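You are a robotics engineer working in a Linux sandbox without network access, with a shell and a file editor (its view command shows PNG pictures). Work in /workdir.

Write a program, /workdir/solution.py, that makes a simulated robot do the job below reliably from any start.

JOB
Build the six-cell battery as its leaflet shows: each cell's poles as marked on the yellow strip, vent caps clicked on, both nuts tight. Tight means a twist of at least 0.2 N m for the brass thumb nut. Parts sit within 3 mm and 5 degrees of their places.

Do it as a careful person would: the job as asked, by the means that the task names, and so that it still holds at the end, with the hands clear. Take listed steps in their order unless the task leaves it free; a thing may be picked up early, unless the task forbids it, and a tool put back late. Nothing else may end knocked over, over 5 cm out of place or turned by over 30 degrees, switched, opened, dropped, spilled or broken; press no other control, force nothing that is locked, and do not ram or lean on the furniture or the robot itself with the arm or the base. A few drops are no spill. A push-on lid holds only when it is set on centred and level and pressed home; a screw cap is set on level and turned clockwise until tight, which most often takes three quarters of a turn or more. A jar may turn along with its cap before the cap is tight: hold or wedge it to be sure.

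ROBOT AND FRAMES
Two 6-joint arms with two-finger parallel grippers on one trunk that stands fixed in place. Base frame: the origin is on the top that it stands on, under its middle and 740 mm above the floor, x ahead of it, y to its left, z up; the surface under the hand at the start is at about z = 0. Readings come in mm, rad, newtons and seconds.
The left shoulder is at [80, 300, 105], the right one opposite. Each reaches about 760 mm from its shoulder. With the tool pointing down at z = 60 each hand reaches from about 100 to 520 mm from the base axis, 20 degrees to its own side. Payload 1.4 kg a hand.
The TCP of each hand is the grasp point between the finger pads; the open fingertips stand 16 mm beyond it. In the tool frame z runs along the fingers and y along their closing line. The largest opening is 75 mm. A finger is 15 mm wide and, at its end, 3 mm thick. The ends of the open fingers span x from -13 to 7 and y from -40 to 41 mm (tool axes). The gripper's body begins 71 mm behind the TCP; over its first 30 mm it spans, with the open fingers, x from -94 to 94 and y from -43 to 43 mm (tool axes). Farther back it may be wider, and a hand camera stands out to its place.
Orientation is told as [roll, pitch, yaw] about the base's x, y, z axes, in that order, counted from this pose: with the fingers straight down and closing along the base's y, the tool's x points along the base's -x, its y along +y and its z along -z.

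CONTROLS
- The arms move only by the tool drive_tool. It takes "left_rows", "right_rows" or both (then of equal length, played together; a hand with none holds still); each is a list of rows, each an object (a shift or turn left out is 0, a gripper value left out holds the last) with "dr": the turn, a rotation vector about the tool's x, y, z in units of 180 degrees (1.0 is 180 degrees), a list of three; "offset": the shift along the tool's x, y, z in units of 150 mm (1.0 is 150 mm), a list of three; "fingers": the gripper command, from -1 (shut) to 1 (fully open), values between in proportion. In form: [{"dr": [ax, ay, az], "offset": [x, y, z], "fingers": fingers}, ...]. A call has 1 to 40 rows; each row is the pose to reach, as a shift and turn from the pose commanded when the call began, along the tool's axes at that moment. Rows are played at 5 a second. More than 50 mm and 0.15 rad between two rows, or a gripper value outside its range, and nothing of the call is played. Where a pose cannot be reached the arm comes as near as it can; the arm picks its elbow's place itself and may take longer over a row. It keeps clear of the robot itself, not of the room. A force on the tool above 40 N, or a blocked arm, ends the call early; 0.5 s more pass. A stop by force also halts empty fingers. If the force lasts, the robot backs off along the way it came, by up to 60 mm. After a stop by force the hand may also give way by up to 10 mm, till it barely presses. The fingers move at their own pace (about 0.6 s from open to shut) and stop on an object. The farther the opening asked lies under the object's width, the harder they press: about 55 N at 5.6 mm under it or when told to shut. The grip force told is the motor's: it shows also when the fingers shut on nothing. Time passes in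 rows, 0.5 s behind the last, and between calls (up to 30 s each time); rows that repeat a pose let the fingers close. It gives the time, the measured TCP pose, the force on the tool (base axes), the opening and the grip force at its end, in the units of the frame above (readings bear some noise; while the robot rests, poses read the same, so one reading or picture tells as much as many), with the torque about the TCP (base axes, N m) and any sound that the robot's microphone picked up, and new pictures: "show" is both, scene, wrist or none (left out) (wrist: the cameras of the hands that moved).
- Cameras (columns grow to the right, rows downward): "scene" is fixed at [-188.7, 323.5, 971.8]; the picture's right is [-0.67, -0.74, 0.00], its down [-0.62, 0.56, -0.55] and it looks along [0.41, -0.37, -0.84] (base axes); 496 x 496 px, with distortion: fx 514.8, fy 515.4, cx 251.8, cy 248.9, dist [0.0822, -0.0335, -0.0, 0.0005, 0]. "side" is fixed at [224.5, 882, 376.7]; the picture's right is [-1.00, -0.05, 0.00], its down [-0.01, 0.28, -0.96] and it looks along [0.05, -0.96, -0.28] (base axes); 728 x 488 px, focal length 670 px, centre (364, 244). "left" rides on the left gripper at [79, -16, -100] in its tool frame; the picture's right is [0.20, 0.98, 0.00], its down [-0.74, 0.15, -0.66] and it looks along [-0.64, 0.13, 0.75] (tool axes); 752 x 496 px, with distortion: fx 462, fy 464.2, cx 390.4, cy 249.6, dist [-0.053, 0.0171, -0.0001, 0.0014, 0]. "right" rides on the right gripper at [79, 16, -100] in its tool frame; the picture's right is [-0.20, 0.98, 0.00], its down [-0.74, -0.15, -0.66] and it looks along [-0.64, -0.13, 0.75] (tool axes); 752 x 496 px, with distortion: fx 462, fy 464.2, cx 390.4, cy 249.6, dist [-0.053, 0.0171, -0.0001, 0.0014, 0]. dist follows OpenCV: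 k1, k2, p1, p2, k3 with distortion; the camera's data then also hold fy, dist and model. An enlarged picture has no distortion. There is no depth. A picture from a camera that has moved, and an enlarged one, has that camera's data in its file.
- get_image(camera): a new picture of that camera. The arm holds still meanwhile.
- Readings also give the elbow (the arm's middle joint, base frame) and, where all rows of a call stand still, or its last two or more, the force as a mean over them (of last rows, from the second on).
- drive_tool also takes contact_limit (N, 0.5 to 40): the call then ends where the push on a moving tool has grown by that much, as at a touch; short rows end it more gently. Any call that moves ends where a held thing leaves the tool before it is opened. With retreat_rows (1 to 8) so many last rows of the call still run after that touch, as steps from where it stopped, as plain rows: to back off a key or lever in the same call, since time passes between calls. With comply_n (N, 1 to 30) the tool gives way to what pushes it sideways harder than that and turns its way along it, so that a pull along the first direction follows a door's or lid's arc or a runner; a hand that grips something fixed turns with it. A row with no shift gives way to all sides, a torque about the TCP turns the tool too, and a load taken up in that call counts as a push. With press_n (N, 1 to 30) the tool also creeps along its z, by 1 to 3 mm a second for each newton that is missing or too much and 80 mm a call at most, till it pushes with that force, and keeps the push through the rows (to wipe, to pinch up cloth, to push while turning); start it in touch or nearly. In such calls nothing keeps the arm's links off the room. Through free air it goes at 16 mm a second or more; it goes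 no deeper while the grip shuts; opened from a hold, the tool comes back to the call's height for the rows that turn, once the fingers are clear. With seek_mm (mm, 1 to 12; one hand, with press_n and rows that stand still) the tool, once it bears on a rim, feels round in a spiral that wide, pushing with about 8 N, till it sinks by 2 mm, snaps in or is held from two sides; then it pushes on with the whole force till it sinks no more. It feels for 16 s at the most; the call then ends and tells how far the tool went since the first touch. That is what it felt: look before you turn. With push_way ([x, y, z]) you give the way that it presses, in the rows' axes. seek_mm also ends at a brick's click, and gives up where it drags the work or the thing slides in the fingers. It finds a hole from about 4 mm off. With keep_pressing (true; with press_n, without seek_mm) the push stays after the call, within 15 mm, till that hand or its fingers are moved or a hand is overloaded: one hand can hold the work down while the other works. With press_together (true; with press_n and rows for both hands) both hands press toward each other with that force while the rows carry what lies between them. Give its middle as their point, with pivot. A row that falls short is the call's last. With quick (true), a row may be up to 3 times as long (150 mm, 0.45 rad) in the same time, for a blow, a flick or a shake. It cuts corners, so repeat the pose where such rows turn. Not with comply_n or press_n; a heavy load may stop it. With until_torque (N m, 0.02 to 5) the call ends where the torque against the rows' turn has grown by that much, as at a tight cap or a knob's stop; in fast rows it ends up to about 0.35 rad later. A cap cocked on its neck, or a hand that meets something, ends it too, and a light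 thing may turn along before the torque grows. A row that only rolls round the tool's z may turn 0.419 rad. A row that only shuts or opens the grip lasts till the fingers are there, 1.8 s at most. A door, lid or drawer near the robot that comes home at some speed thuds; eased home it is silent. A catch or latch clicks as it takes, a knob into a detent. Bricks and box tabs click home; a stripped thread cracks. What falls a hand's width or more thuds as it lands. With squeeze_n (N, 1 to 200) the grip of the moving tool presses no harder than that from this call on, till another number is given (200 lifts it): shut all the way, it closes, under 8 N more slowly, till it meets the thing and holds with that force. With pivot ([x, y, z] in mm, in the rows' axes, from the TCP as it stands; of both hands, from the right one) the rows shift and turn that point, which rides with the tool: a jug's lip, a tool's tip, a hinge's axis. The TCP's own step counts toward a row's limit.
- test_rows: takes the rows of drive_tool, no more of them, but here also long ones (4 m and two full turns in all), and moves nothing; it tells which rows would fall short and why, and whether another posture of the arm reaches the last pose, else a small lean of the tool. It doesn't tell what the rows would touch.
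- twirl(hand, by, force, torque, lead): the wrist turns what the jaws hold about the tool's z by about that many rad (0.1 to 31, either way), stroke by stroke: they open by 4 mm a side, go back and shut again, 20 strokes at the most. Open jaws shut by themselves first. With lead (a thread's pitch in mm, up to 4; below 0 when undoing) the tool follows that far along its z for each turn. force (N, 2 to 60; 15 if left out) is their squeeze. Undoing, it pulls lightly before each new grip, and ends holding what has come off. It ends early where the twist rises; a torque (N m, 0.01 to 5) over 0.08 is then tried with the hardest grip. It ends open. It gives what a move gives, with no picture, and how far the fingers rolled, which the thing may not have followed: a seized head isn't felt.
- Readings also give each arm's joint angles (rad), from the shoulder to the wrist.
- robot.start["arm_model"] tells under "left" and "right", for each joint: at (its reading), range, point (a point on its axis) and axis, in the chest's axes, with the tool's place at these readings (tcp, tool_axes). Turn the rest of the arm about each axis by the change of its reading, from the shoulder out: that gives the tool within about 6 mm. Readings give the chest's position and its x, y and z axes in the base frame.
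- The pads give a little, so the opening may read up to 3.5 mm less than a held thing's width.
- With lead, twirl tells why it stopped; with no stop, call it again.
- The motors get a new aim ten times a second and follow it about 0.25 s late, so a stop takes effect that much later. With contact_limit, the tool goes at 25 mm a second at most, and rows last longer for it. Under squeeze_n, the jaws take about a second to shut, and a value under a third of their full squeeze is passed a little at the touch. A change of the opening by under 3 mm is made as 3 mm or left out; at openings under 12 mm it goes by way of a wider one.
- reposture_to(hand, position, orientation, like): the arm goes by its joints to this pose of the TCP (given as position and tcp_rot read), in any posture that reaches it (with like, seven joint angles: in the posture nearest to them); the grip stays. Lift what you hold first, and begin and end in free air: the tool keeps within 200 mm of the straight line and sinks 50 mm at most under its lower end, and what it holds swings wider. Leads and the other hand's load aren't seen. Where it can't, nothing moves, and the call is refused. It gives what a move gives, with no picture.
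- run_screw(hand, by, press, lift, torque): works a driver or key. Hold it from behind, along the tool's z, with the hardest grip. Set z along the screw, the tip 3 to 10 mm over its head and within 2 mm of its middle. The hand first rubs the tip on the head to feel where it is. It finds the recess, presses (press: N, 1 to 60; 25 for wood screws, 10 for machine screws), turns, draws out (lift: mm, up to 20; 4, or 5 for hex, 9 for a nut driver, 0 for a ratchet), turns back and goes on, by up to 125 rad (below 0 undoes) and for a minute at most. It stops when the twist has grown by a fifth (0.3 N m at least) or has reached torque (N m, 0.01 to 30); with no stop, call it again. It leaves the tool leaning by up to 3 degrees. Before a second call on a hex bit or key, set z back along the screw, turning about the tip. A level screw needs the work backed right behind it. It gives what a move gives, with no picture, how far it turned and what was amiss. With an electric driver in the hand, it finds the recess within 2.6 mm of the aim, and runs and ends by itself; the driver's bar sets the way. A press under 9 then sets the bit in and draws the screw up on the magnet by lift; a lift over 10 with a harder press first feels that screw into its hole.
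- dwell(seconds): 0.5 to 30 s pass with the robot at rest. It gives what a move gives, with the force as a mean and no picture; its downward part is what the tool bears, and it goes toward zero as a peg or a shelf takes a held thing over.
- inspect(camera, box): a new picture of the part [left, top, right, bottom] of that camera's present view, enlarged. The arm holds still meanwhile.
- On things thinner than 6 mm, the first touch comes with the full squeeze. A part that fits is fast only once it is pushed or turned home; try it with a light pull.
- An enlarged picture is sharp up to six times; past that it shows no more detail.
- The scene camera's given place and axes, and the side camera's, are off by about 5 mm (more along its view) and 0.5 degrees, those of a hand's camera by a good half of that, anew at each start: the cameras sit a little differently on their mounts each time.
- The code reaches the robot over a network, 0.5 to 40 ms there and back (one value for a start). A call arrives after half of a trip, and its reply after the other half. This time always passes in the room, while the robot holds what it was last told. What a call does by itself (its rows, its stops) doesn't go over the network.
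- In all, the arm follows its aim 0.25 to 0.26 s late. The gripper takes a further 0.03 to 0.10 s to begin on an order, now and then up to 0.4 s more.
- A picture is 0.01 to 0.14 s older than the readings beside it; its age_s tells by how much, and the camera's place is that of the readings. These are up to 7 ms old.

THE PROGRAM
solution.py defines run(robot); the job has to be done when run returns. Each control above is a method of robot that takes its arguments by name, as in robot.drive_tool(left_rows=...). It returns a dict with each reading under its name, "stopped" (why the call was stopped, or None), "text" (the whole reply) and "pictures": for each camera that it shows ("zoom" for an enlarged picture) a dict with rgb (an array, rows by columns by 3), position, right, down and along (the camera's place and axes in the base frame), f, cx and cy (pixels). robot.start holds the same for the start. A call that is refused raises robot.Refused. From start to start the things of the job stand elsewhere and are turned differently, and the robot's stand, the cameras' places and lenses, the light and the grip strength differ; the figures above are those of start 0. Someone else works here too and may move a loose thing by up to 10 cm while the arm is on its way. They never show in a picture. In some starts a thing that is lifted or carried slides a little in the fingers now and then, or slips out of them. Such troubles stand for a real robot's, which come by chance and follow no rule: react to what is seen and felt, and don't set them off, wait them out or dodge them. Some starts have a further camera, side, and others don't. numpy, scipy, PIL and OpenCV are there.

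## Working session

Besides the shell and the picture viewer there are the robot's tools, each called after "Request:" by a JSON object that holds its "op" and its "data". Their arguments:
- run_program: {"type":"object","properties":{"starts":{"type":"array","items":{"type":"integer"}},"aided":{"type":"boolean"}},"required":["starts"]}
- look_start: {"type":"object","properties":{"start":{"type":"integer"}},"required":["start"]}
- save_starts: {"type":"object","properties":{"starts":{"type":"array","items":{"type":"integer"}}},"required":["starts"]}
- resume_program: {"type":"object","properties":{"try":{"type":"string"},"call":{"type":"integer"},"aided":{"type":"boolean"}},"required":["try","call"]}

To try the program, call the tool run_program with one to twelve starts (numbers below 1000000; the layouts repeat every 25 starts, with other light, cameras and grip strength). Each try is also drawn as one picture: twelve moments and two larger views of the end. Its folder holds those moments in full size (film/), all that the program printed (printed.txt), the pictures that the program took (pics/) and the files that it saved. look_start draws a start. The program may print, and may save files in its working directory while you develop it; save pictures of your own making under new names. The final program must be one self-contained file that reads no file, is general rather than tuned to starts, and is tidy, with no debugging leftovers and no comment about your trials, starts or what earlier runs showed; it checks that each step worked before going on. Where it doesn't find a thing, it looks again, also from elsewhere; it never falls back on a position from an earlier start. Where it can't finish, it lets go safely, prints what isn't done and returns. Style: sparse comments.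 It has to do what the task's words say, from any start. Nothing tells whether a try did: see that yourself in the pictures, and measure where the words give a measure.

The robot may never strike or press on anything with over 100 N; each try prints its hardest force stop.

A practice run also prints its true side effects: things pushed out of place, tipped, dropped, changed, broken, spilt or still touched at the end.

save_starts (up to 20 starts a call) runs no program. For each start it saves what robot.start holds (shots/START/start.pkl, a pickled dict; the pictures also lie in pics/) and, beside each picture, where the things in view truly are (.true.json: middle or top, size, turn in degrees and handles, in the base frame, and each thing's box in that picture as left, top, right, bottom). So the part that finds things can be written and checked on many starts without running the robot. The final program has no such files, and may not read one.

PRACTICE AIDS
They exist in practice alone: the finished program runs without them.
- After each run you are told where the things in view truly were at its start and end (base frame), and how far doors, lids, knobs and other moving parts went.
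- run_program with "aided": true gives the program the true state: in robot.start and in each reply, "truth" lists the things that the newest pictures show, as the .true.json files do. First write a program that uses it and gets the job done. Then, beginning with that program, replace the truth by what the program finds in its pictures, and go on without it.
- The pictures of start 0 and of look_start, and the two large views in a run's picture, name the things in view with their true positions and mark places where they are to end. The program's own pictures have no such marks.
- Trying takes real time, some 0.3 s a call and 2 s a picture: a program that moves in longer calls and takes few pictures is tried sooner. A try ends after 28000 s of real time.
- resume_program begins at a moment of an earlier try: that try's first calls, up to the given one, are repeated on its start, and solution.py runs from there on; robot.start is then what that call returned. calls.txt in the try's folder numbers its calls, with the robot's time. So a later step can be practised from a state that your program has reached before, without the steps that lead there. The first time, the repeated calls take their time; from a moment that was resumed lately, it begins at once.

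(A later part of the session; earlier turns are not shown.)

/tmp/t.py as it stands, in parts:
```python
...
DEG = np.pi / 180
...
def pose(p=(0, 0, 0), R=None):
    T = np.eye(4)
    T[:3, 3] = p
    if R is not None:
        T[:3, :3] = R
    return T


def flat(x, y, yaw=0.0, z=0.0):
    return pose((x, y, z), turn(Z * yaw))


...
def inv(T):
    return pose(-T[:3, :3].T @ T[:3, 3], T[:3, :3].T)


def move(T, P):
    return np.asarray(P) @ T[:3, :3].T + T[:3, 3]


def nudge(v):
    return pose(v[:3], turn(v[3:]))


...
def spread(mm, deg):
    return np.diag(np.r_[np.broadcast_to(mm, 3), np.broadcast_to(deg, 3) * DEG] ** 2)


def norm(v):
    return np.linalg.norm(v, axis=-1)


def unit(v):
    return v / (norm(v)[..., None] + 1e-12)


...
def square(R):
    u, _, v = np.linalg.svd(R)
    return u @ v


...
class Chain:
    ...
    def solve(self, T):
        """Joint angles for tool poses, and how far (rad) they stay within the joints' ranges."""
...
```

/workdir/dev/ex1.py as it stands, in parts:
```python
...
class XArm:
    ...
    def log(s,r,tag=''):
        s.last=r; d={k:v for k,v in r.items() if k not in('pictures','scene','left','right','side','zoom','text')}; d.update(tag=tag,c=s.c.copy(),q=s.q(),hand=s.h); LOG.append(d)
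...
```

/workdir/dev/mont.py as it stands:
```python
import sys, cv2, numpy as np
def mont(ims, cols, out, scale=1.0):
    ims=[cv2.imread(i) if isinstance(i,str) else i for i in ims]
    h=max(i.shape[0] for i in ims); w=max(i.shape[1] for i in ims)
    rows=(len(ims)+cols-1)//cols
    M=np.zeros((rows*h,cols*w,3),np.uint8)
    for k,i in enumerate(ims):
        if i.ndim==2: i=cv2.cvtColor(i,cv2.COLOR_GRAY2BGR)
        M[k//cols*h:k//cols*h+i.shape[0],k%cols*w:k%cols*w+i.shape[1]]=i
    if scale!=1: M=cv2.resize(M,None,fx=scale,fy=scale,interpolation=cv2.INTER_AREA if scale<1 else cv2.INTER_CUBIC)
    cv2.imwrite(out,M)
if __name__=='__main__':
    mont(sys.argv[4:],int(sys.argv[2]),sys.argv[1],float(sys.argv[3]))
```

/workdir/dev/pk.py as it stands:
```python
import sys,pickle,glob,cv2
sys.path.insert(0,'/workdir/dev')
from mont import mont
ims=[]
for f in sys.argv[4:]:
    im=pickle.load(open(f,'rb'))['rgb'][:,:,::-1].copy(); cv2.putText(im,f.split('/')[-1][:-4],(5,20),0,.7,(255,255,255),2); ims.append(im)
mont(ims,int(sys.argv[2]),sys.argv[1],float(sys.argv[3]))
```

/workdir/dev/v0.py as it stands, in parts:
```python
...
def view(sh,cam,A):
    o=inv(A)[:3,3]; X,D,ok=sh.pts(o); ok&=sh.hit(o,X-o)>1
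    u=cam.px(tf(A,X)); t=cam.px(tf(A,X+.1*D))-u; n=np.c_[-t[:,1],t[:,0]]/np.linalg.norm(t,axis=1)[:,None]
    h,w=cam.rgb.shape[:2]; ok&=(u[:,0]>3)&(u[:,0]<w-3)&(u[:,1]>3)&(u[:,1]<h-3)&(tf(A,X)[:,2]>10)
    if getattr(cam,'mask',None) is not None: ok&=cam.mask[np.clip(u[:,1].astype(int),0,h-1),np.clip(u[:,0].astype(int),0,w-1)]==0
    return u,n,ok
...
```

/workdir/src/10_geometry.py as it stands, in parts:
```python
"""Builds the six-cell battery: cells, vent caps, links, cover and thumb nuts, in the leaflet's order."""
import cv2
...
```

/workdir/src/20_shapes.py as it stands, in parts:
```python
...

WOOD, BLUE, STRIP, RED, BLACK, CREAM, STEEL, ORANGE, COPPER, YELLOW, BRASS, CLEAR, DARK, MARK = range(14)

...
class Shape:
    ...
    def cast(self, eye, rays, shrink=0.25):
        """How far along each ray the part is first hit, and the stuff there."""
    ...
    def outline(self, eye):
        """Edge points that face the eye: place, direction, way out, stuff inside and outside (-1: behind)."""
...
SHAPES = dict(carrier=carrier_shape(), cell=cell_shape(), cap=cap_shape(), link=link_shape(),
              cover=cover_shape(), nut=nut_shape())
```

View /workdir/dev/m1.png

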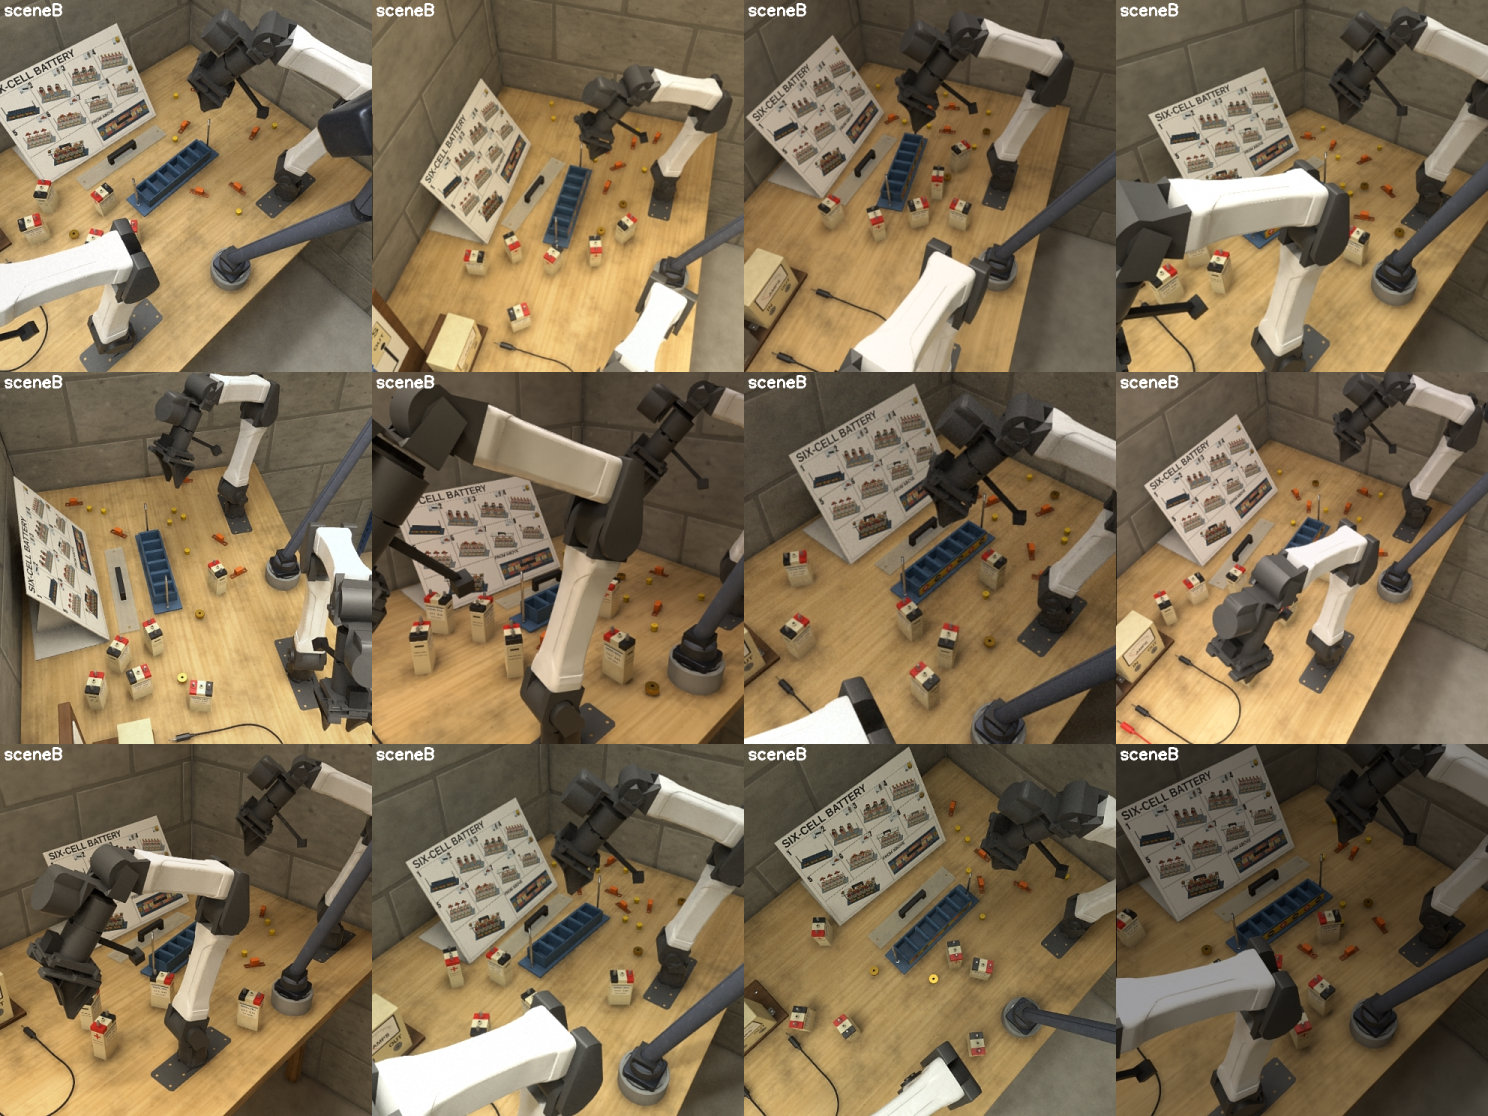

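View /workdir/dev/m2.png

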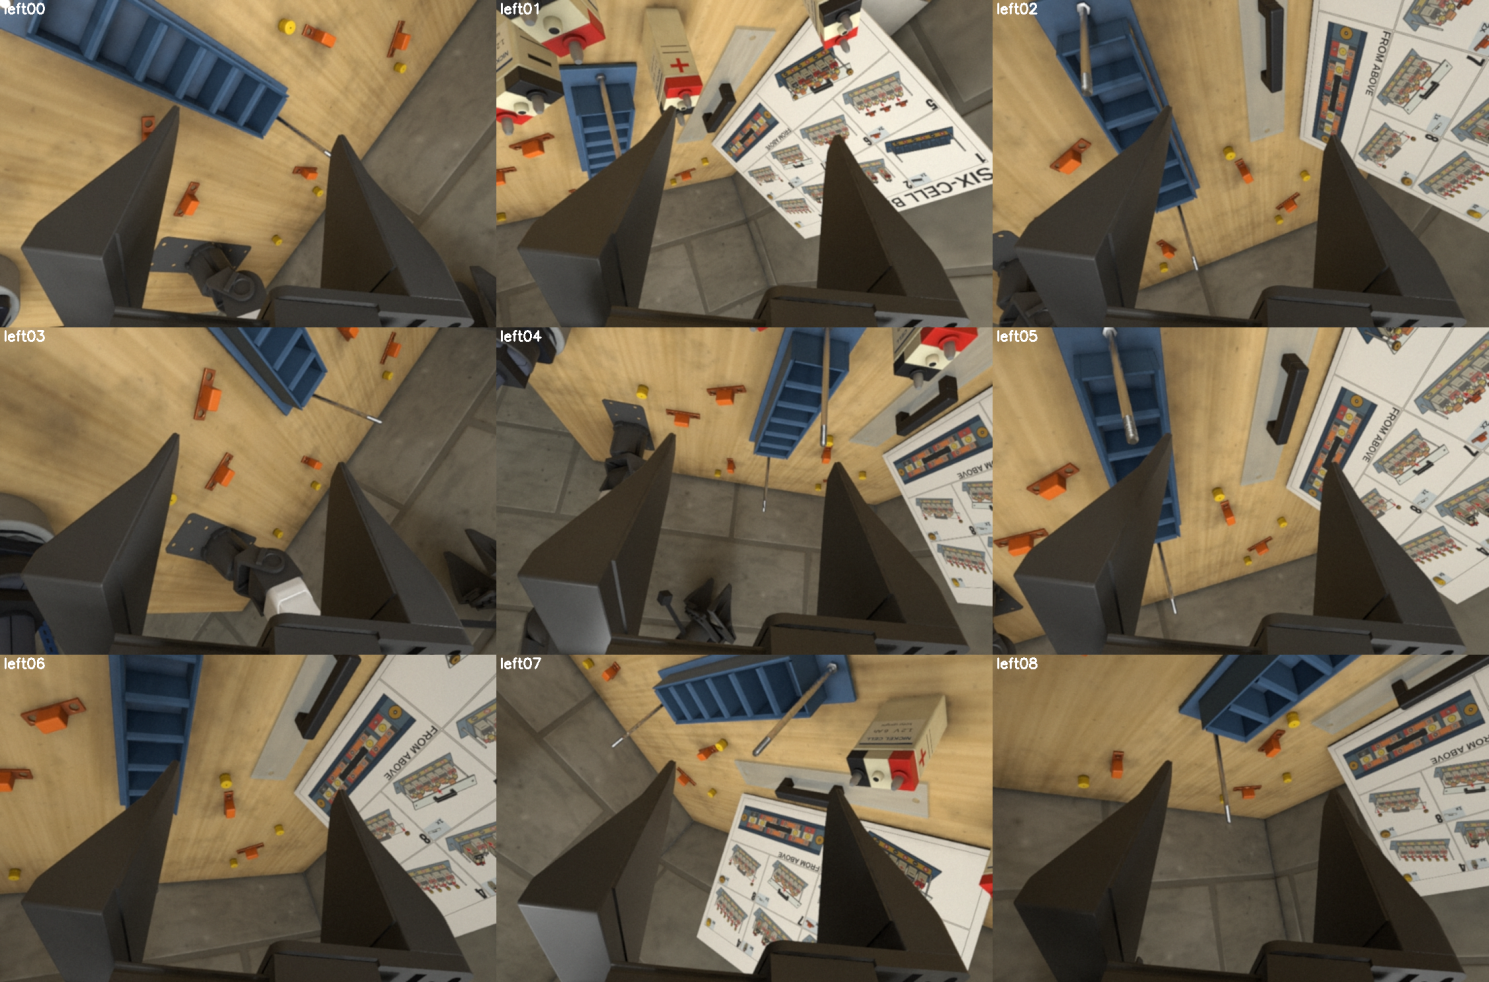

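```bash
cd /workdir; cat dev/e4.py; python3 - <<'E'
import pickle,numpy as np
np.set_printoptions(precision=3,suppress=True)
for n in('sceneA','tA03'):
    d=pickle.load(open(f'runs/008_start0/{n}.pkl','rb')); print({k:v for k,v in d.items() if k not in('rgb','read')})
print(pickle.load(open('runs/008_start0/truth.pkl','rb'))[:2])
E
python3 dev/pk.py dev/m1.png 4 0.75 runs/008_start0/tA0[1245].pkl runs/008_start11/tB0[1234].pkl runs/008_start5/tA0[0345].pkl
```

```text
def run(robot):
    S=robot.start['pictures']; tr=robot.start['truth']; pickle.dump(tr,open('truth.pkl','wb'))
    car=[t for t in tr if 'carrier' in t['name']][0]; C=flat(*car['centre'][:2],car['yaw']*DEG)
    A={h:XArm(robot,h) for h in('left','right')}; rng=np.random.default_rng(1)
    park={'left':np.array([1.2,0,1.3,1.2,0,0]),'right':np.array([-.9,-.2,1.5,1.2,0,0])}
    for h,a in A.items():
        T=a.k.tool(a.c); a.to(pose(T[:3,3]+[0,0,40],turn(T[:3,1]*-.25)@T[:3,:3]),hold=0); q=a.c.copy(); q[1:]=park[h][1:]; a.go(q,hold=0); a.go(park[h])
    a=A['left']; a.to(TP([250,330,190],20,0,0))
    for f in (1,.33,-.15,-.55,-1):
        a.rows([a.c]*4,f=f); a.pic(f'fin_left{f}')
    for k,(f,ro) in enumerate([(1,0),(-1,0),(-1,90),(1,90),(1,-90)]):
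        a.to(TP([280,300,180],12,0,ro),f=f); zoom(a,f'grip{k}','side',S['side'],[280,300,260],260); zoom(a,f'tip{k}','side',S['side'],[280,300,210],130)
    a.go(park['left'],f=1)
    for h,a in A.items():
        Q=[]
        if h=='right':
            for f in (1,.33,-.15,-.55,-1):
                a.rows([a.c]*4,f=f); a.pic(f'fin_right{f}')
        cam=pose([79,16 if h=='right' else -16,-100],np.array([[-.2,.98,0],[-.74,-.15,-.66],[-.64,-.13,.75]]).T*(1 if h=='right' else np.array([[-1,1,1],[1,-1,-1],[-1,1,1]])))
        while len(Q)<22:
            q=rng.uniform([-1.6,-.6,.6,-.5,-.8,-1.9],[1.6,1.2,2.5,1.5,.8,1.9]); T=a.k.tool(q)
            if not(175<T[2,3]<240 and T[2,2]<-.7 and T[0,3]>170 and T[0,3]<430): continue
            if move(T,[[-94,43,-71],[-94,-43,-71],[79,0,-100],[0,40,16],[0,-40,16]])[:,2].min()<160: continue
            P=move(inv(T@cam)@C,[[x,0,30] for x in np.linspace(-120,120,9)]); u=P[:,:2]/P[:,2:]
            if ((abs(u[:,0])<.75)&(u[:,1]>-.5)&(u[:,1]<-.1)&(P[:,2]>0)&(P[:,2]<420)).sum()<4: continue
            Q.append(q)
        Q.sort(key=lambda q:q[5]); Q=Q[::2]+Q[1::2][::-1]
        for k,q in enumerate(Q):
            a.go(q,f=1); a.pic(f'{h}{k:02d}')
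            if k%4==0:
                a.go(q+rng.choice([-1,1],6)*.04,hold=0); a.go(q); a.pic(f'{h}{k:02d}b')
        a.go(park[h])
    pickle.dump(LOG,open('log.pkl','wb'))
{'position': array([-188.7,  323.5,  971.8]), 'right': array([-0.674, -0.739,  0.   ]), 'down': array([-0.618,  0.563, -0.549]), 'along': array([ 0.406, -0.37 , -0.836]), 'f': 514.8, 'cx': 251.8, 'cy': 248.9, 'fy': 515.4, 'dist': array([ 0.082, -0.034, -0.   ,  0.001,  0.   ]), 'model': 'radial', 'age_s': 0.069, 'tag': 'sceneA', 'cam': 'scene', 'c': array([ 0. , -0.9,  2.1,  1.3,  0. ,  0. ]), 'q': array([-0.003, -0.894,  2.084,  1.299, -0.007, -0.003]), 'hand': 'left'}
{'position': array([-188.7,  323.5,  971.8]), 'right': array([-0.674, -0.739,  0.   ]), 'down': array([-0.618,  0.563, -0.549]), 'along': array([ 0.406, -0.37 , -0.836]), 'f': 1410.5, 'cx': 402.3, 'cy': 549.3, 'age_s': 0.064, 'tag': 'tA03', 'cam': 'scene', 'c': array([ 0. , -0.9,  2.1,  1.3,  0. ,  0. ]), 'q': array([-0.003, -0.894,  2.084,  1.299, -0.007, -0.003]), 'hand': 'left'}
[{'name': 'blue cell carrier', 'centre': [319.0, -90.0, 72.0], 'size': [312.0, 80.0, 143.0], 'yaw': 93.0, 'tilt': 0, 'foot_top_z': [0.0, 143.0]}, {'name': 'wet cell', 'centre': [367.0, 122.0, 53.0], 'size': [32.0, 52.0, 105.0], 'yaw': -175.0, 'tilt': 0, 'foot_top_z': [0.0, 105.0]}]
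```

View /workdir/dev/m1.png

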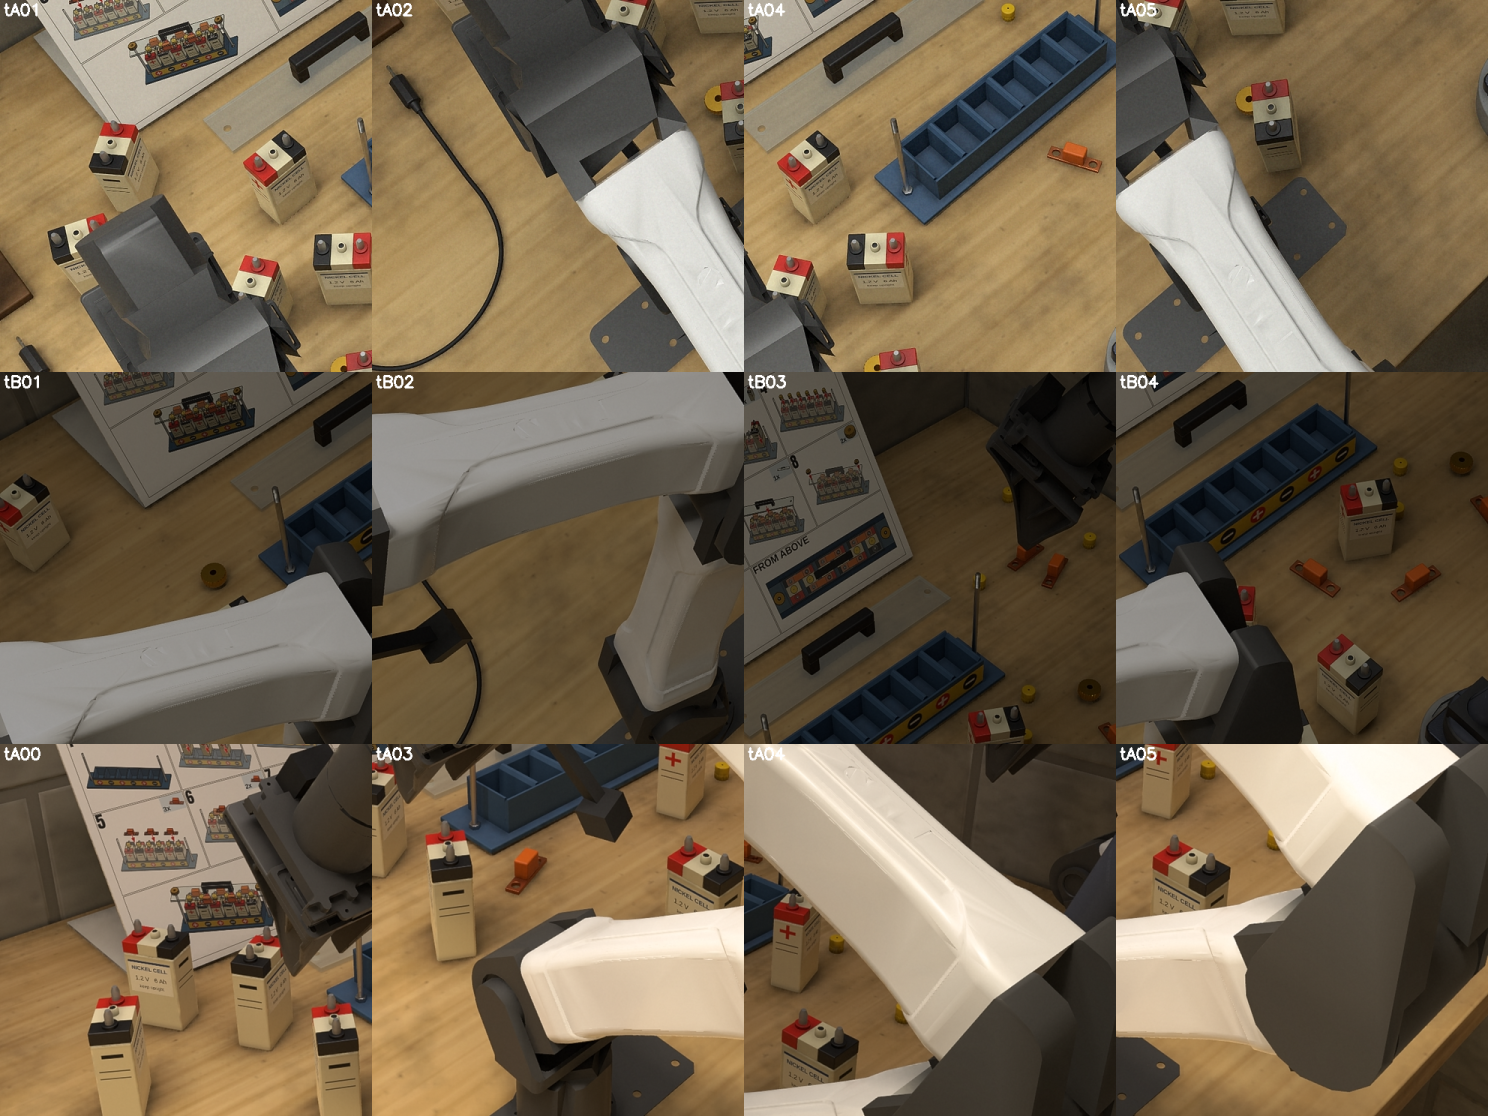

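```bash
cd /workdir; cat dev/fin1.py; python3 dev/pk.py dev/m1.png 3 0.66 runs/008_start{0,5,11}/fin_left.pkl runs/008_start{1,6,9}/fin_right.pkl runs/007_start0/fin_left{-1,-0.55,1}.pkl
```

```text
import sys,pickle; sys.path.insert(0,'/workdir/dev')
from v0 import *
from mont import mont
np.set_printoptions(precision=2,suppress=True,linewidth=150)
RL=np.array([[0.2029,-0.7386,-0.6429],[0.9792,0.153,0.1332],[0,-0.6565,0.7543]]); M=np.diag([1,-1,1.])
MOUNT={'left':T_(RL,[78.65,-16.35,-99.7]),'right':T_(M@RL@np.diag([-1,1,1.]),[78.65,16.35,-99.7])}
# outline of the +y finger, y from its inner face
P0=np.array([[7,24,-58],[7,18,-35],[7,12.5,-15],[7,6.5,3],[5,3,14],[3.5,2.2,16],[3,0,16],[-5,0,16],[-9,0,11],[-18,0,-3],[-30,0,-22],[-45,1,-42]],float)
def outline(P,w,n=6):
    t=(np.arange(n)+.5)/n; Q=(P[:-1,None]+t[None,:,None]*(P[1:]-P[:-1])[:,None]).reshape(-1,3); D=np.repeat(P[1:]-P[:-1],n,0); D/=np.linalg.norm(D,axis=1)[:,None]
    Q=Q+[0,w/2,0]; return np.vstack([Q,Q*[1,-1,1]]),np.vstack([D,D*[1,-1,1]])
G=[]
for st in(0,10):
    for h in('left','right'):
        V=[]
        for f in('1','0.33','-0.15','-0.55'):
            d=pickle.load(open(f'/workdir/runs/007_start{st}/fin_{h}{f}.pkl','rb')); V.append((Cam(d),d['read'][h+'_grip_width']))
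        G.append([h,V,inv(MOUNT[h]),st])
for st in range(25):
    s=pickle.load(open(f'/workdir/shots/{st}/start.pkl','rb'))
    for h in('left','right'):
        if st not in(0,10): G.append([h,[(Cam(s['pictures'][h]),s[h+'_grip_width'])],inv(MOUNT[h]),st])
def meas(c,A,P,w,R):
    Q,D=outline(P,w); u=c.px(tf(A,Q)); t=c.px(tf(A,Q+.1*D))-u; n=np.c_[-t[:,1],t[:,0]]/np.linalg.norm(t,axis=1)[:,None]
    off,g=search(c,u,n,R); ok=(g>.2)&(u[:,1]<425)&(u[:,0]>10)&(u[:,0]<742); return ok,u+off[:,None]*n,n
P=P0.copy()
for R in(25,20,14,10,7,5,3,2):
    obs=[[meas(c,A,P,w,R) for c,w in V] for h,V,A,_ in G]
    def res1(g,o,x,P):
        A=g[2]@dT(x); r=[((c.px(tf(A,outline(P,w)[0][ok]))-tg[ok])*n[ok]).sum(1) for (c,w),(ok,tg,n) in zip(g[1],o)]
        E=inv(MOUNT[g[0]])@inv(A); return np.r_[np.concatenate(r),E[:3,3]/1.5,rlog(E[:3,:3])/.005]
    for it in range(3):
        H=np.eye(P.size)*.05; b=-.05*(P-P0).ravel(); keep=[]
        for g,o in zip(G,obs):
            r=res1(g,o,np.zeros(6),P); w=1/(1+(r/(R/4))**2); w[-6:]=1
            Ja=np.array([res1(g,o,e*1e-3,P)-r for e in np.eye(6)]).T/1e-3; Jp=np.array([res1(g,o,np.zeros(6),P+e.reshape(-1,3)*1e-3)-r for e in np.eye(P.size)]).T/1e-3
            Hi=np.linalg.inv(Ja.T@(Ja*w[:,None])); B=Ja.T@(Jp*w[:,None]); ga=Ja.T@(w*r)
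            H+=Jp.T@(Jp*w[:,None])-B.T@Hi@B; b-=Jp.T@(w*r)-B.T@Hi@ga; keep.append((Hi,B,ga))
        dp=np.linalg.solve(H,b); P=P+dp.reshape(-1,3)
        for g,(Hi,B,ga) in zip(G,keep): g[2]=g[2]@dT(-Hi@(ga+B@dp))
print(P)
E=np.array([np.r_[(inv(g[2])-MOUNT[g[0]])[:3,3],np.degrees(rlog(MOUNT[g[0]][:3,:3].T@g[2][:3,:3].T))] for g in G]); print(E.mean(0),E.std(0))
Gv=[]
for g in G:
    s=pickle.load(open(f'/workdir/shots/{g[3]}/start.pkl','rb')); x=inv(pose(s,g[0]))@Cam(s['pictures'][g[0]]).T; Gv.append((x-MOUNT[g[0]])[:3,3])
print([np.corrcoef(np.array(Gv)[:,k],E[:,k])[0,1] for k in range(3)])
pickle.dump({(g[3],g[0]):inv(g[2]) for g in G},open('/workdir/dev/mounts.pkl','wb'))
I=[]
for g,k in((G[0],0),(G[0],3),(G[5],0),(G[8],0)):
    c,w=g[1][k]; im=c.rgb[:,:,::-1].copy(); im=np.clip(im*1.5,0,255).astype(np.uint8)
    for p in c.px(tf(g[2],outline(P,w)[0])): cv2.circle(im,tuple(np.round(p*16).astype(int)),14,(0,255,0),-1,cv2.LINE_AA,4)
    I.append(im[130:])
mont(I,2,'/workdir/dev/m1.png',1.2)
```

View /workdir/dev/m1.png

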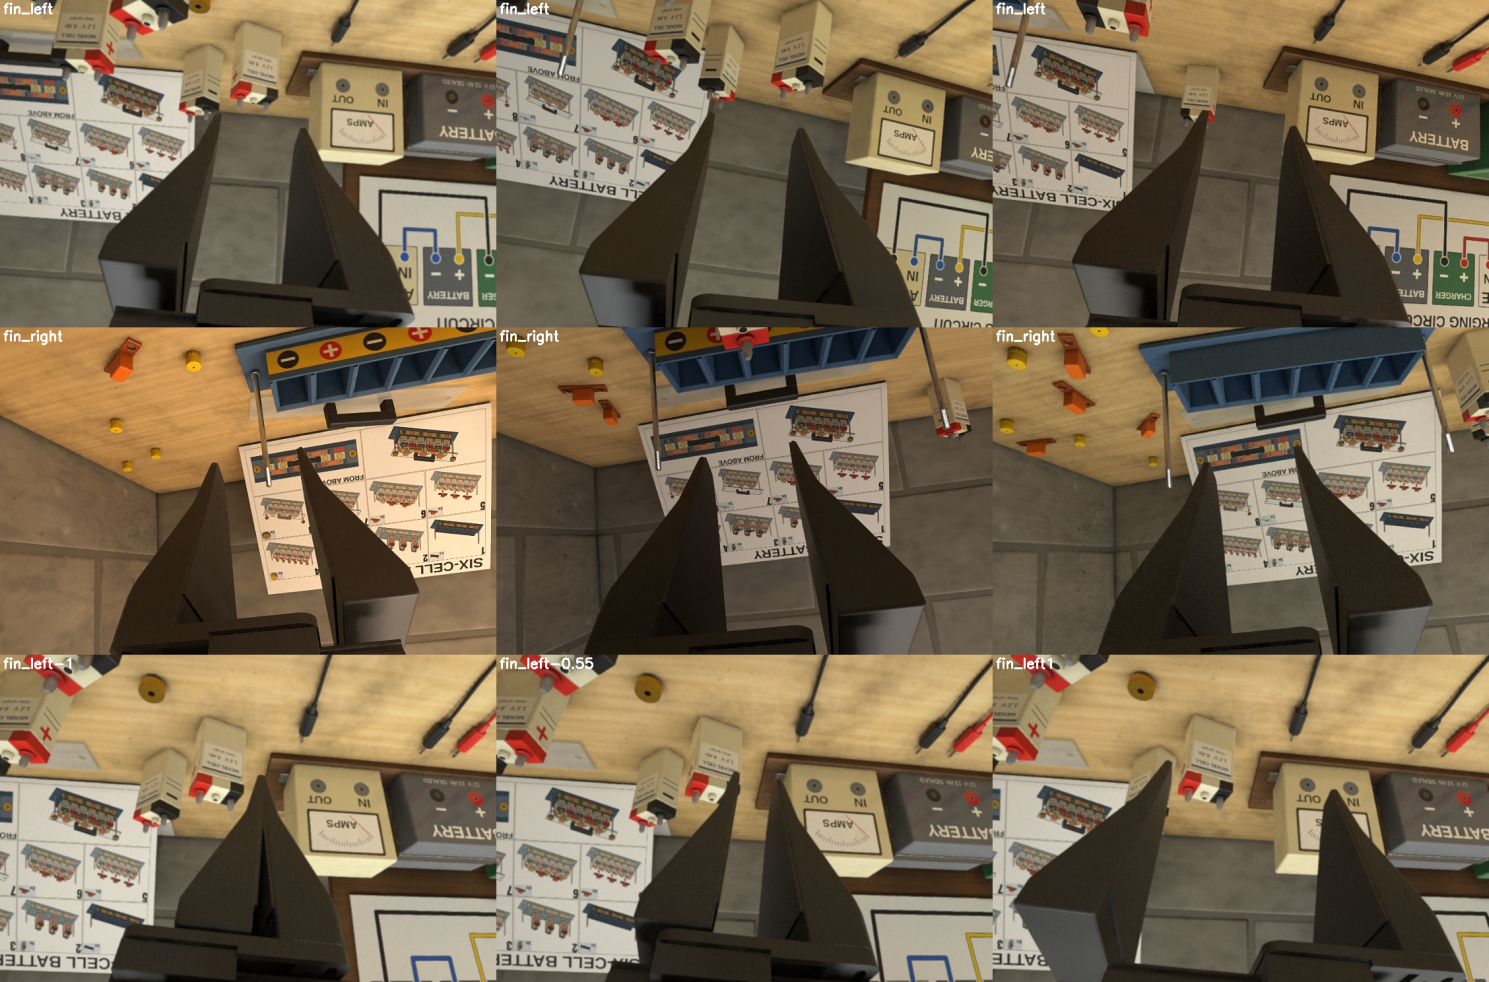

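```bash
cd /workdir; cat > src/30_view.py <<'E'


# ---------------------------------------------------------------- pictures

TABLE_RGB = np.array([200.0, 160, 100])
# Colours of each stuff once the table reads TABLE_RGB: log red/green, log green/blue, log brightness, and their spreads.
COLOURS = {
    WOOD: [(.21, .45, 0, .04, .09, .3)],
    BLUE: [(-.45, -.3, -.8, .17, .15, .45)],
    STRIP: [(.3, 1.4, -.6, .1, .35, .4)],
    RED: [(1.2, .1, -.5, .3, .2, .4), (.6, .05, -.2, .2, .1, .3)],
    BLACK: [(.03, .05, -1.4, .1, .13, .45)],
    CREAM: [(.06, .22, .15, .05, .09, .3), (.15, .38, -.15, .05, .09, .3)],
    STEEL: [(.05, .1, -.3, .08, .12, .45)],
    ORANGE: [(.8, 1.0, -.4, .15, .3, .35)],
    COPPER: [(.75, .75, -.6, .2, .3, .45)],
    YELLOW: [(.2, 1.7, -.2, .08, .4, .35)],
    BRASS: [(.35, 1.2, -.8, .12, .3, .45), (.22, .9, .1, .08, .2, .25)],
    CLEAR: [(.1, .22, 0, .05, .08, .3)],
    DARK: [(.15, .3, -1.4, .2, .4, .45)],
    MARK: [(1.1, .2, -.8, .3, .25, .4), (.15, .25, -1.6, .15, .2, .45)],
    PAPER: [(.03, .05, .25, .05, .07, .25)],
}


def tint(rgb):
    v = np.log(rgb + 10.0)
    return np.stack([v[..., 0] - v[..., 1], v[..., 1] - v[..., 2], np.log((rgb.mean(-1) + 10) / 163)], -1)


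def colour_table():
    shades = tint(np.indices((64, 64, 80)).reshape(3, -1).T[:, ::-1] * 4 + 2.0).astype(np.float32)
    table = np.zeros((len(COLOURS), len(shades)), np.float32)
    for stuff, blobs in COLOURS.items():
        for blob in np.array(blobs, np.float32):
            far = (((shades - blob[:3]) / blob[3:]) ** 2).sum(1)
            table[stuff] = np.maximum(table[stuff], 1 / (1 + (far / 7) ** 3))
    return table


LIKENESS = colour_table()


def table_colour(rgb, before):
    """The bare table's colour in a picture; the earlier value where too little of it shows."""
    px = cv2.blur(rgb, (3, 3))[::6, ::6].reshape(-1, 3).astype(float)
    t = tint(px * (1 if before is None else TABLE_RGB / before))
    if before is None:
        near = (abs(t[:, 0] - 0.25) < 0.17) & (abs(t[:, 1] - 0.6) < 0.27)
        near &= t[:, 2] > np.percentile(t[near, 2] if near.any() else t[:, 2], 30)
    else:
        near = (abs(t[:, 0] - 0.22) < 0.06) & (abs(t[:, 1] - 0.47) < 0.12) & (t[:, 2] > -0.8)
    if near.mean() < 0.04:
        return TABLE_RGB if before is None else before
    return np.median(px[near], 0)


class View:
    """A picture without distortion, its colours levelled by the table's."""

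    def __init__(self, shot, wood):
        rgb = np.ascontiguousarray(shot['rgb'])
        self.given = pose(shot['position'], square(np.c_[shot['right'], shot['down'], shot['along']]))
        self.focal = np.array([shot['f'], shot.get('fy', shot['f'])])
        self.centre = np.array([shot['cx'], shot['cy']]) - 0.5
        self.size = np.array(rgb.shape[1::-1])
        self.clear = np.ones(rgb.shape[:2], np.uint8)
        if shot.get('dist') is not None:
            K = np.c_[np.r_[np.diag(self.focal), [[0, 0]]], np.r_[self.centre, 1]]
            grid = cv2.initUndistortRectifyMap(K, np.array(shot['dist'], float), None, K, rgb.shape[1::-1], cv2.CV_32F)
            rgb = cv2.remap(rgb, *grid, cv2.INTER_CUBIC, borderMode=cv2.BORDER_REPLICATE)
            self.clear = cv2.remap(self.clear, *grid, cv2.INTER_NEAREST)
        self.clear[[0, 1, -2, -1]] = self.clear[:, [0, 1, -2, -1]] = 0
        self.wood = table_colour(rgb, wood)
        self.rgb = cv2.GaussianBlur(rgb.astype(np.float32) * np.float32(TABLE_RGB / self.wood), (0, 0), 0.7)
        c = np.minimum(self.rgb * 0.25, [79, 63, 63]).astype(np.int32)
        self.code = (c[..., 2] * 64 + c[..., 1]) * 80 + c[..., 0]

    def pixels(self, P):
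        return P[..., :2] / np.maximum(P[..., 2:], 1) * self.focal + self.centre

    def rays(self, uv):
        x = (uv - self.centre) / self.focal
        return unit(np.concatenate([x, np.ones_like(x[..., :1])], -1))

    def at(self, layer, uv):
        u = np.clip(uv[..., 0] + 0.5, 0, self.size[0] - 1).astype(np.int32)
        v = np.clip(uv[..., 1] + 0.5, 0, self.size[1] - 1).astype(np.int32)
        return layer[v, u]

    def like(self, stuff):
        return LIKENESS[stuff][self.code]

    def hide(self, P, margin=0, layer=None):
        """Takes the outline of these points (camera frame) out of the picture."""
        P = P[P[:, 2] > 8]
        if len(P) > 2:
            hull = cv2.convexHull(np.clip(self.pixels(P), -5000, 5000).astype(np.int32))
            layer = self.clear if layer is None else layer
            cv2.fillConvexPoly(layer, hull, 0)
            if margin:
                cv2.polylines(layer, [hull], True, 0, 2 * margin)

    def spots(self, weight, least):
        """Middles and areas of the patches where the weight is high."""
        _, _, stats, middles = cv2.connectedComponentsWithStats(np.uint8(weight > 0.5) & self.clear)
        big = np.nonzero(stats[1:, 4] >= least)[0] + 1
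        return middles[big], stats[big, 4]


# ---------------------------------------------------------------- fitting a shape to a picture

RANDOM = np.random.default_rng(0).standard_normal((1500, 6))


class Outline:
    """The edge points of a part that a camera can see. T and the others' poses are in the camera's frame."""

    def __init__(self, view, shape, T, others, most=260, cut=True):
        eye = inv(T)[:3, 3]
        P, along, out, inner, outer = shape.outline(eye)
        self.whole = len(P)
        Pc = move(T, P)
        keep = np.nonzero((Pc[:, 2] > 25) & (view.at(view.clear, view.pixels(Pc)) >= cut))[0]
        if len(keep) > 2 * most:
            keep = keep[np.argsort(RANDOM[keep % 1500, 0])[:2 * most]]
        P, along, out, inner, outer, Pc = (a[keep] for a in (P, along, out, inner, outer, Pc))
        far = norm(Pc)
        gap = np.maximum(2 * far / view.focal[0], 0.5)[:, None] * (out @ T[:3, :3].T)
        rays = unit(np.r_[Pc, Pc + gap])
        depth, stuff = shape.cast(eye, rays @ T[:3, :3])
        hidden = depth[:len(P)] < far - 1.5
        for other, To in others:
            middle = move(To, other.middle)
            if (norm(np.cross(rays, middle)) < other.size).any():
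                d, s = other.cast(inv(To)[:3, 3], rays @ To[:3, :3], 0)
                hidden |= np.minimum(d[:len(P)], d[len(P):]) < far - 1.5
                depth, stuff = np.minimum(d, depth), np.where(d < depth, s, stuff)
        behind = np.where(np.isfinite(depth), stuff, WOOD)[len(P):]
        seen = np.nonzero(~hidden)[0]
        self.share = len(seen) / max(len(P), 1) * min(1, len(P) / min(self.whole, 2 * most))
        seen = seen[np.argsort(RANDOM[seen, 1])[:most]]
        self.P, self.along, self.out, self.inner = P[seen], along[seen], out[seen], inner[seen]
        self.outer = np.where(outer < 0, behind, outer)[seen]

    def project(self, view, T):
        """Pixels, outward normals in the picture, and the pixels' change per nudge of the part."""
        Pc, R = move(T, self.P), T[:3, :3]
        z = np.maximum(Pc[:, 2], 10)[:, None, None]
        D = (R[:2] - Pc[:, :2, None] / z * R[2]) * view.focal[:, None] / z
        t = (D @ self.along[:, :, None])[..., 0]
        n = unit(t[:, ::-1] * [1, -1])
        n *= np.sign((n * (D @ self.out[:, :, None])[..., 0]).sum(1))[:, None]
        return view.pixels(Pc), n, np.concatenate([D, np.cross(self.P[:, None], D)], 2)

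    def match(self, view, uv, n, width):
        """How well the colours on both sides of the edges agree with the part's, for many placings at once."""
        inside, outside = view.at(view.code, uv - min(width, 3) * n), view.at(view.code, uv + width * n)
        a = LIKENESS[self.inner, inside]
        step = a - LIKENESS[self.inner, outside]
        step += 0.5 * (LIKENESS[self.outer, outside] - LIKENESS[self.outer, inside])
        weight = np.where(np.isin(self.inner, (CREAM, STEEL, CLEAR)), 0.5, 1)
        return (np.where(view.at(view.clear, uv), 0.6 * a + step, 0.6) * weight).mean(-1)

    def edges(self, view, uv, n, reach):
        """Where along each normal the picture has a fitting edge, and how sure that is."""
        s = np.arange(-reach - 2, reach + 2.01, 0.5)
        grid = (uv[:, None] + s[:, None] * n[:, None]).astype(np.float32)
        rgb = cv2.remap(view.rgb, grid, None, cv2.INTER_LINEAR, borderMode=cv2.BORDER_REPLICATE)
        d = rgb[:, 3:] - rgb[:, :-3]
        slope = norm(d + 1.2 * (d - d.mean(-1, keepdims=True)))
        slope = (slope[:, 1:] + slope[:, :-1]) / 2
        left, mid, right = slope[:, 1:-3], slope[:, 2:-2], slope[:, 3:-1]
        strength = (mid / (rgb[:, 4:-4].mean(-1) + 25)) ** 2
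        like = LIKENESS[self.inner[:, None], view.at(view.code, grid)]
        differs = (self.inner != self.outer)[:, None]
        sure = strength / (strength + 0.012) * (0.2 + 0.8 * like[:, :-8]) * (1 - 0.5 * differs * like[:, 8:])
        sure *= (mid >= left) & (mid > right) & (view.at(view.clear, grid[:, 4:-4]) > 0)
        k = np.arange(len(uv)), np.argmax(sure * np.exp(-(s[4:-4] / reach) ** 2), 1)
        bend = np.maximum(2 * mid[k] - left[k] - right[k], 1e-6)
        return s[4:-4][k[1]] + np.clip(0.25 * (right[k] - left[k]) / bend, -0.3, 0.3), sure[k], like[k]


def search(view, line, T, cov):
    """The likeliest nudge by the colours alone, from draws that close in on it."""
    uv, n, J = line.project(view, T)
    info, mean, size = np.linalg.inv(cov), np.zeros(6), np.ptp(uv, axis=0).min()
    for count in (1500, 600, 400, 400, 400, 400):
        blur = np.sqrt(np.einsum('nij,jk,nik->n', J, cov, J).mean() / 2)
        if blur < 1.3:
            break
        draws = mean + 1.3 * np.r_[[[0] * 6], RANDOM[:count]] @ np.linalg.cholesky(cov).T
        spots = np.float32(uv) + (np.float32(draws) @ np.float32(J.reshape(-1, 6).T)).reshape(len(draws), -1, 2)
        score = line.match(view, spots, np.float32(n), np.clip(0.4 * blur, 1.5, max(size / 5, 1.5)))
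        best = draws[np.argsort(((draws @ info) * draws).sum(1) * 0.006 - score)[:25]]
        share = unit(np.arange(25.0, 0, -1)) ** 2
        mean = share @ best
        cov = 0.8 * (best - mean).T * share @ (best - mean) + 0.06 * cov
    return mean


class Fit:
    """A part's pose in a picture, from a guess T and its covariance. shift is the nudge from the guess."""

    def __init__(self, view, shape, T, cov, others=()):
        self.T, self.shift, self.info, self.score, self.count, self.share = T, np.zeros(6), np.zeros((6, 6)), 0, 0, 0
        line = Outline(view, shape, T, others, 150)
        if len(line.P) < 12:
            return
        prior, self.shift = np.linalg.inv(cov), search(view, line, T, cov)
        for reach in (6, 4, 3, 2, 2):
            self.T = T @ nudge(self.shift)
            if reach > 2:
                line = Outline(view, shape, self.T, others)
            self.count, self.share = len(line.P), line.share
            if self.count < 12:
                return
            uv, n, J = line.project(view, self.T)
            off, sure, like = line.edges(view, uv, n, reach)
            J, step = (n[:, None] @ J)[:, 0], np.zeros(6)
            for _ in range(4):
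                miss = off - J @ step
                w = sure / (1 + (miss / (0.3 * reach)) ** 2) * min(1, 60 / self.count) / 0.4
                self.info = J.T * w @ J
                step = np.linalg.solve(self.info + prior, J.T @ (w * off) - prior @ self.shift)
            self.shift = self.shift + step
        self.T, self.line, self.hit = T @ nudge(self.shift), line, np.minimum(2 * sure, 1) * (abs(miss) < 1.2)
        self.score = (self.hit * (0.3 + 0.7 * like)).mean()
        self.surprise = self.shift @ prior @ self.shift
E
sed -i 's/CLEAR, DARK, MARK = range(14)/CLEAR, DARK, MARK, PAPER = range(15)/' src/20_shapes.py
cat > dev/lib.py <<'E'
import sys,glob,pickle,time,os
sys.path.insert(0,'/workdir/dev')
_upto=os.environ.get('UPTO','99')
for _f in sorted(glob.glob('/workdir/src/*.py')):
    if os.path.basename(_f)[:2]<=_upto: exec(compile(open(_f).read(),_f,'exec'))
from mont import mont
np.set_printoptions(precision=2,suppress=True,linewidth=170)
def ld(f): return pickle.load(open(f,'rb'))
KIND={'blue cell carrier':'carrier','wet cell':'cell','cell link':'link','vent cap':'cap','clear cover':'cover'}
def truth(tr): return [(KIND.get(t['name'],'nut'),flat(*t['centre'][:2],t['yaw']*DEG)) for t in tr]
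def canvas(v): 
    im=np.clip(v.rgb[:,:,::-1],0,255).astype(np.uint8).copy(); im[v.clear==0]=im[v.clear==0]//2+np.uint8([60,0,60]); return im
def draw(im,v,fit,txt=None,k=1):
    if not hasattr(fit,'line'): return
    uv=(v.pixels(move(fit.T,fit.line.P))+.5)*k-.5
    for p,h in zip(uv,fit.hit): cv2.circle(im,tuple(np.round(p*16).astype(int)),13,(0,255,0) if h>.5 else (255,0,255),-1,cv2.LINE_AA,4)
    cv2.putText(im,txt or '%.2f'%fit.score,tuple(uv.mean(0).astype(int)+[10,-10]),0,.5,(255,255,0),1,cv2.LINE_AA)
E
cat > dev/t2.py <<'E'
from lib import *
ims=[]
for st,ns in((0,['tA01','tA04','tA03']),(11,['tB01','tB04','tB03']),(5,['tA03','tB03'])):
    d=f'/workdir/runs/008_start{st}/'; tr=truth(ld(d+'truth.pkl')); wood=View(ld(d+'sceneA.pkl'),None).wood; print(wood)
    for n in ns:
        t0=time.time(); v=View(ld(d+n+'.pkl'),wood); im=canvas(v); I=inv(v.given); t1=time.time()
        for i,(k,T) in enumerate(tr):
            f=Fit(v,SHAPES[k],I@T,spread([7,7,3],[.7,.7,1]),[(SHAPES[a],I@b) for j,(a,b) in enumerate(tr) if j!=i and 0]); draw(im,v,f)
        print(n,v.wood,t1-t0,time.time()-t1); ims.append(im)
mont(ims,4,'/workdir/dev/m1.png',1)
E
cd dev; python3 t2.py
```

```text
[195. 162. 109.]
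tA01 [165. 136.  89.] 0.012535333633422852 0.2673346996307373
tA04 [163. 135.  88.] 0.013346433639526367 0.3050191402435303
tA03 [142. 114.  73.] 0.01412343978881836 0.20244479179382324
[105.  84.  53.]
tB01 [86. 68. 41.] 0.013826370239257812 0.18458080291748047
tB04 [77. 60. 36.] 0.012836456298828125 0.3258686065673828
tB03 [68. 52. 31.] 0.013631105422973633 0.25406479835510254
[191. 150.  93.]
tA03 [162. 125.  78.] 0.012643098831176758 0.2261035442352295
tB03 [163. 127.  79.] 0.013693809509277344 0.22384858131408691
```

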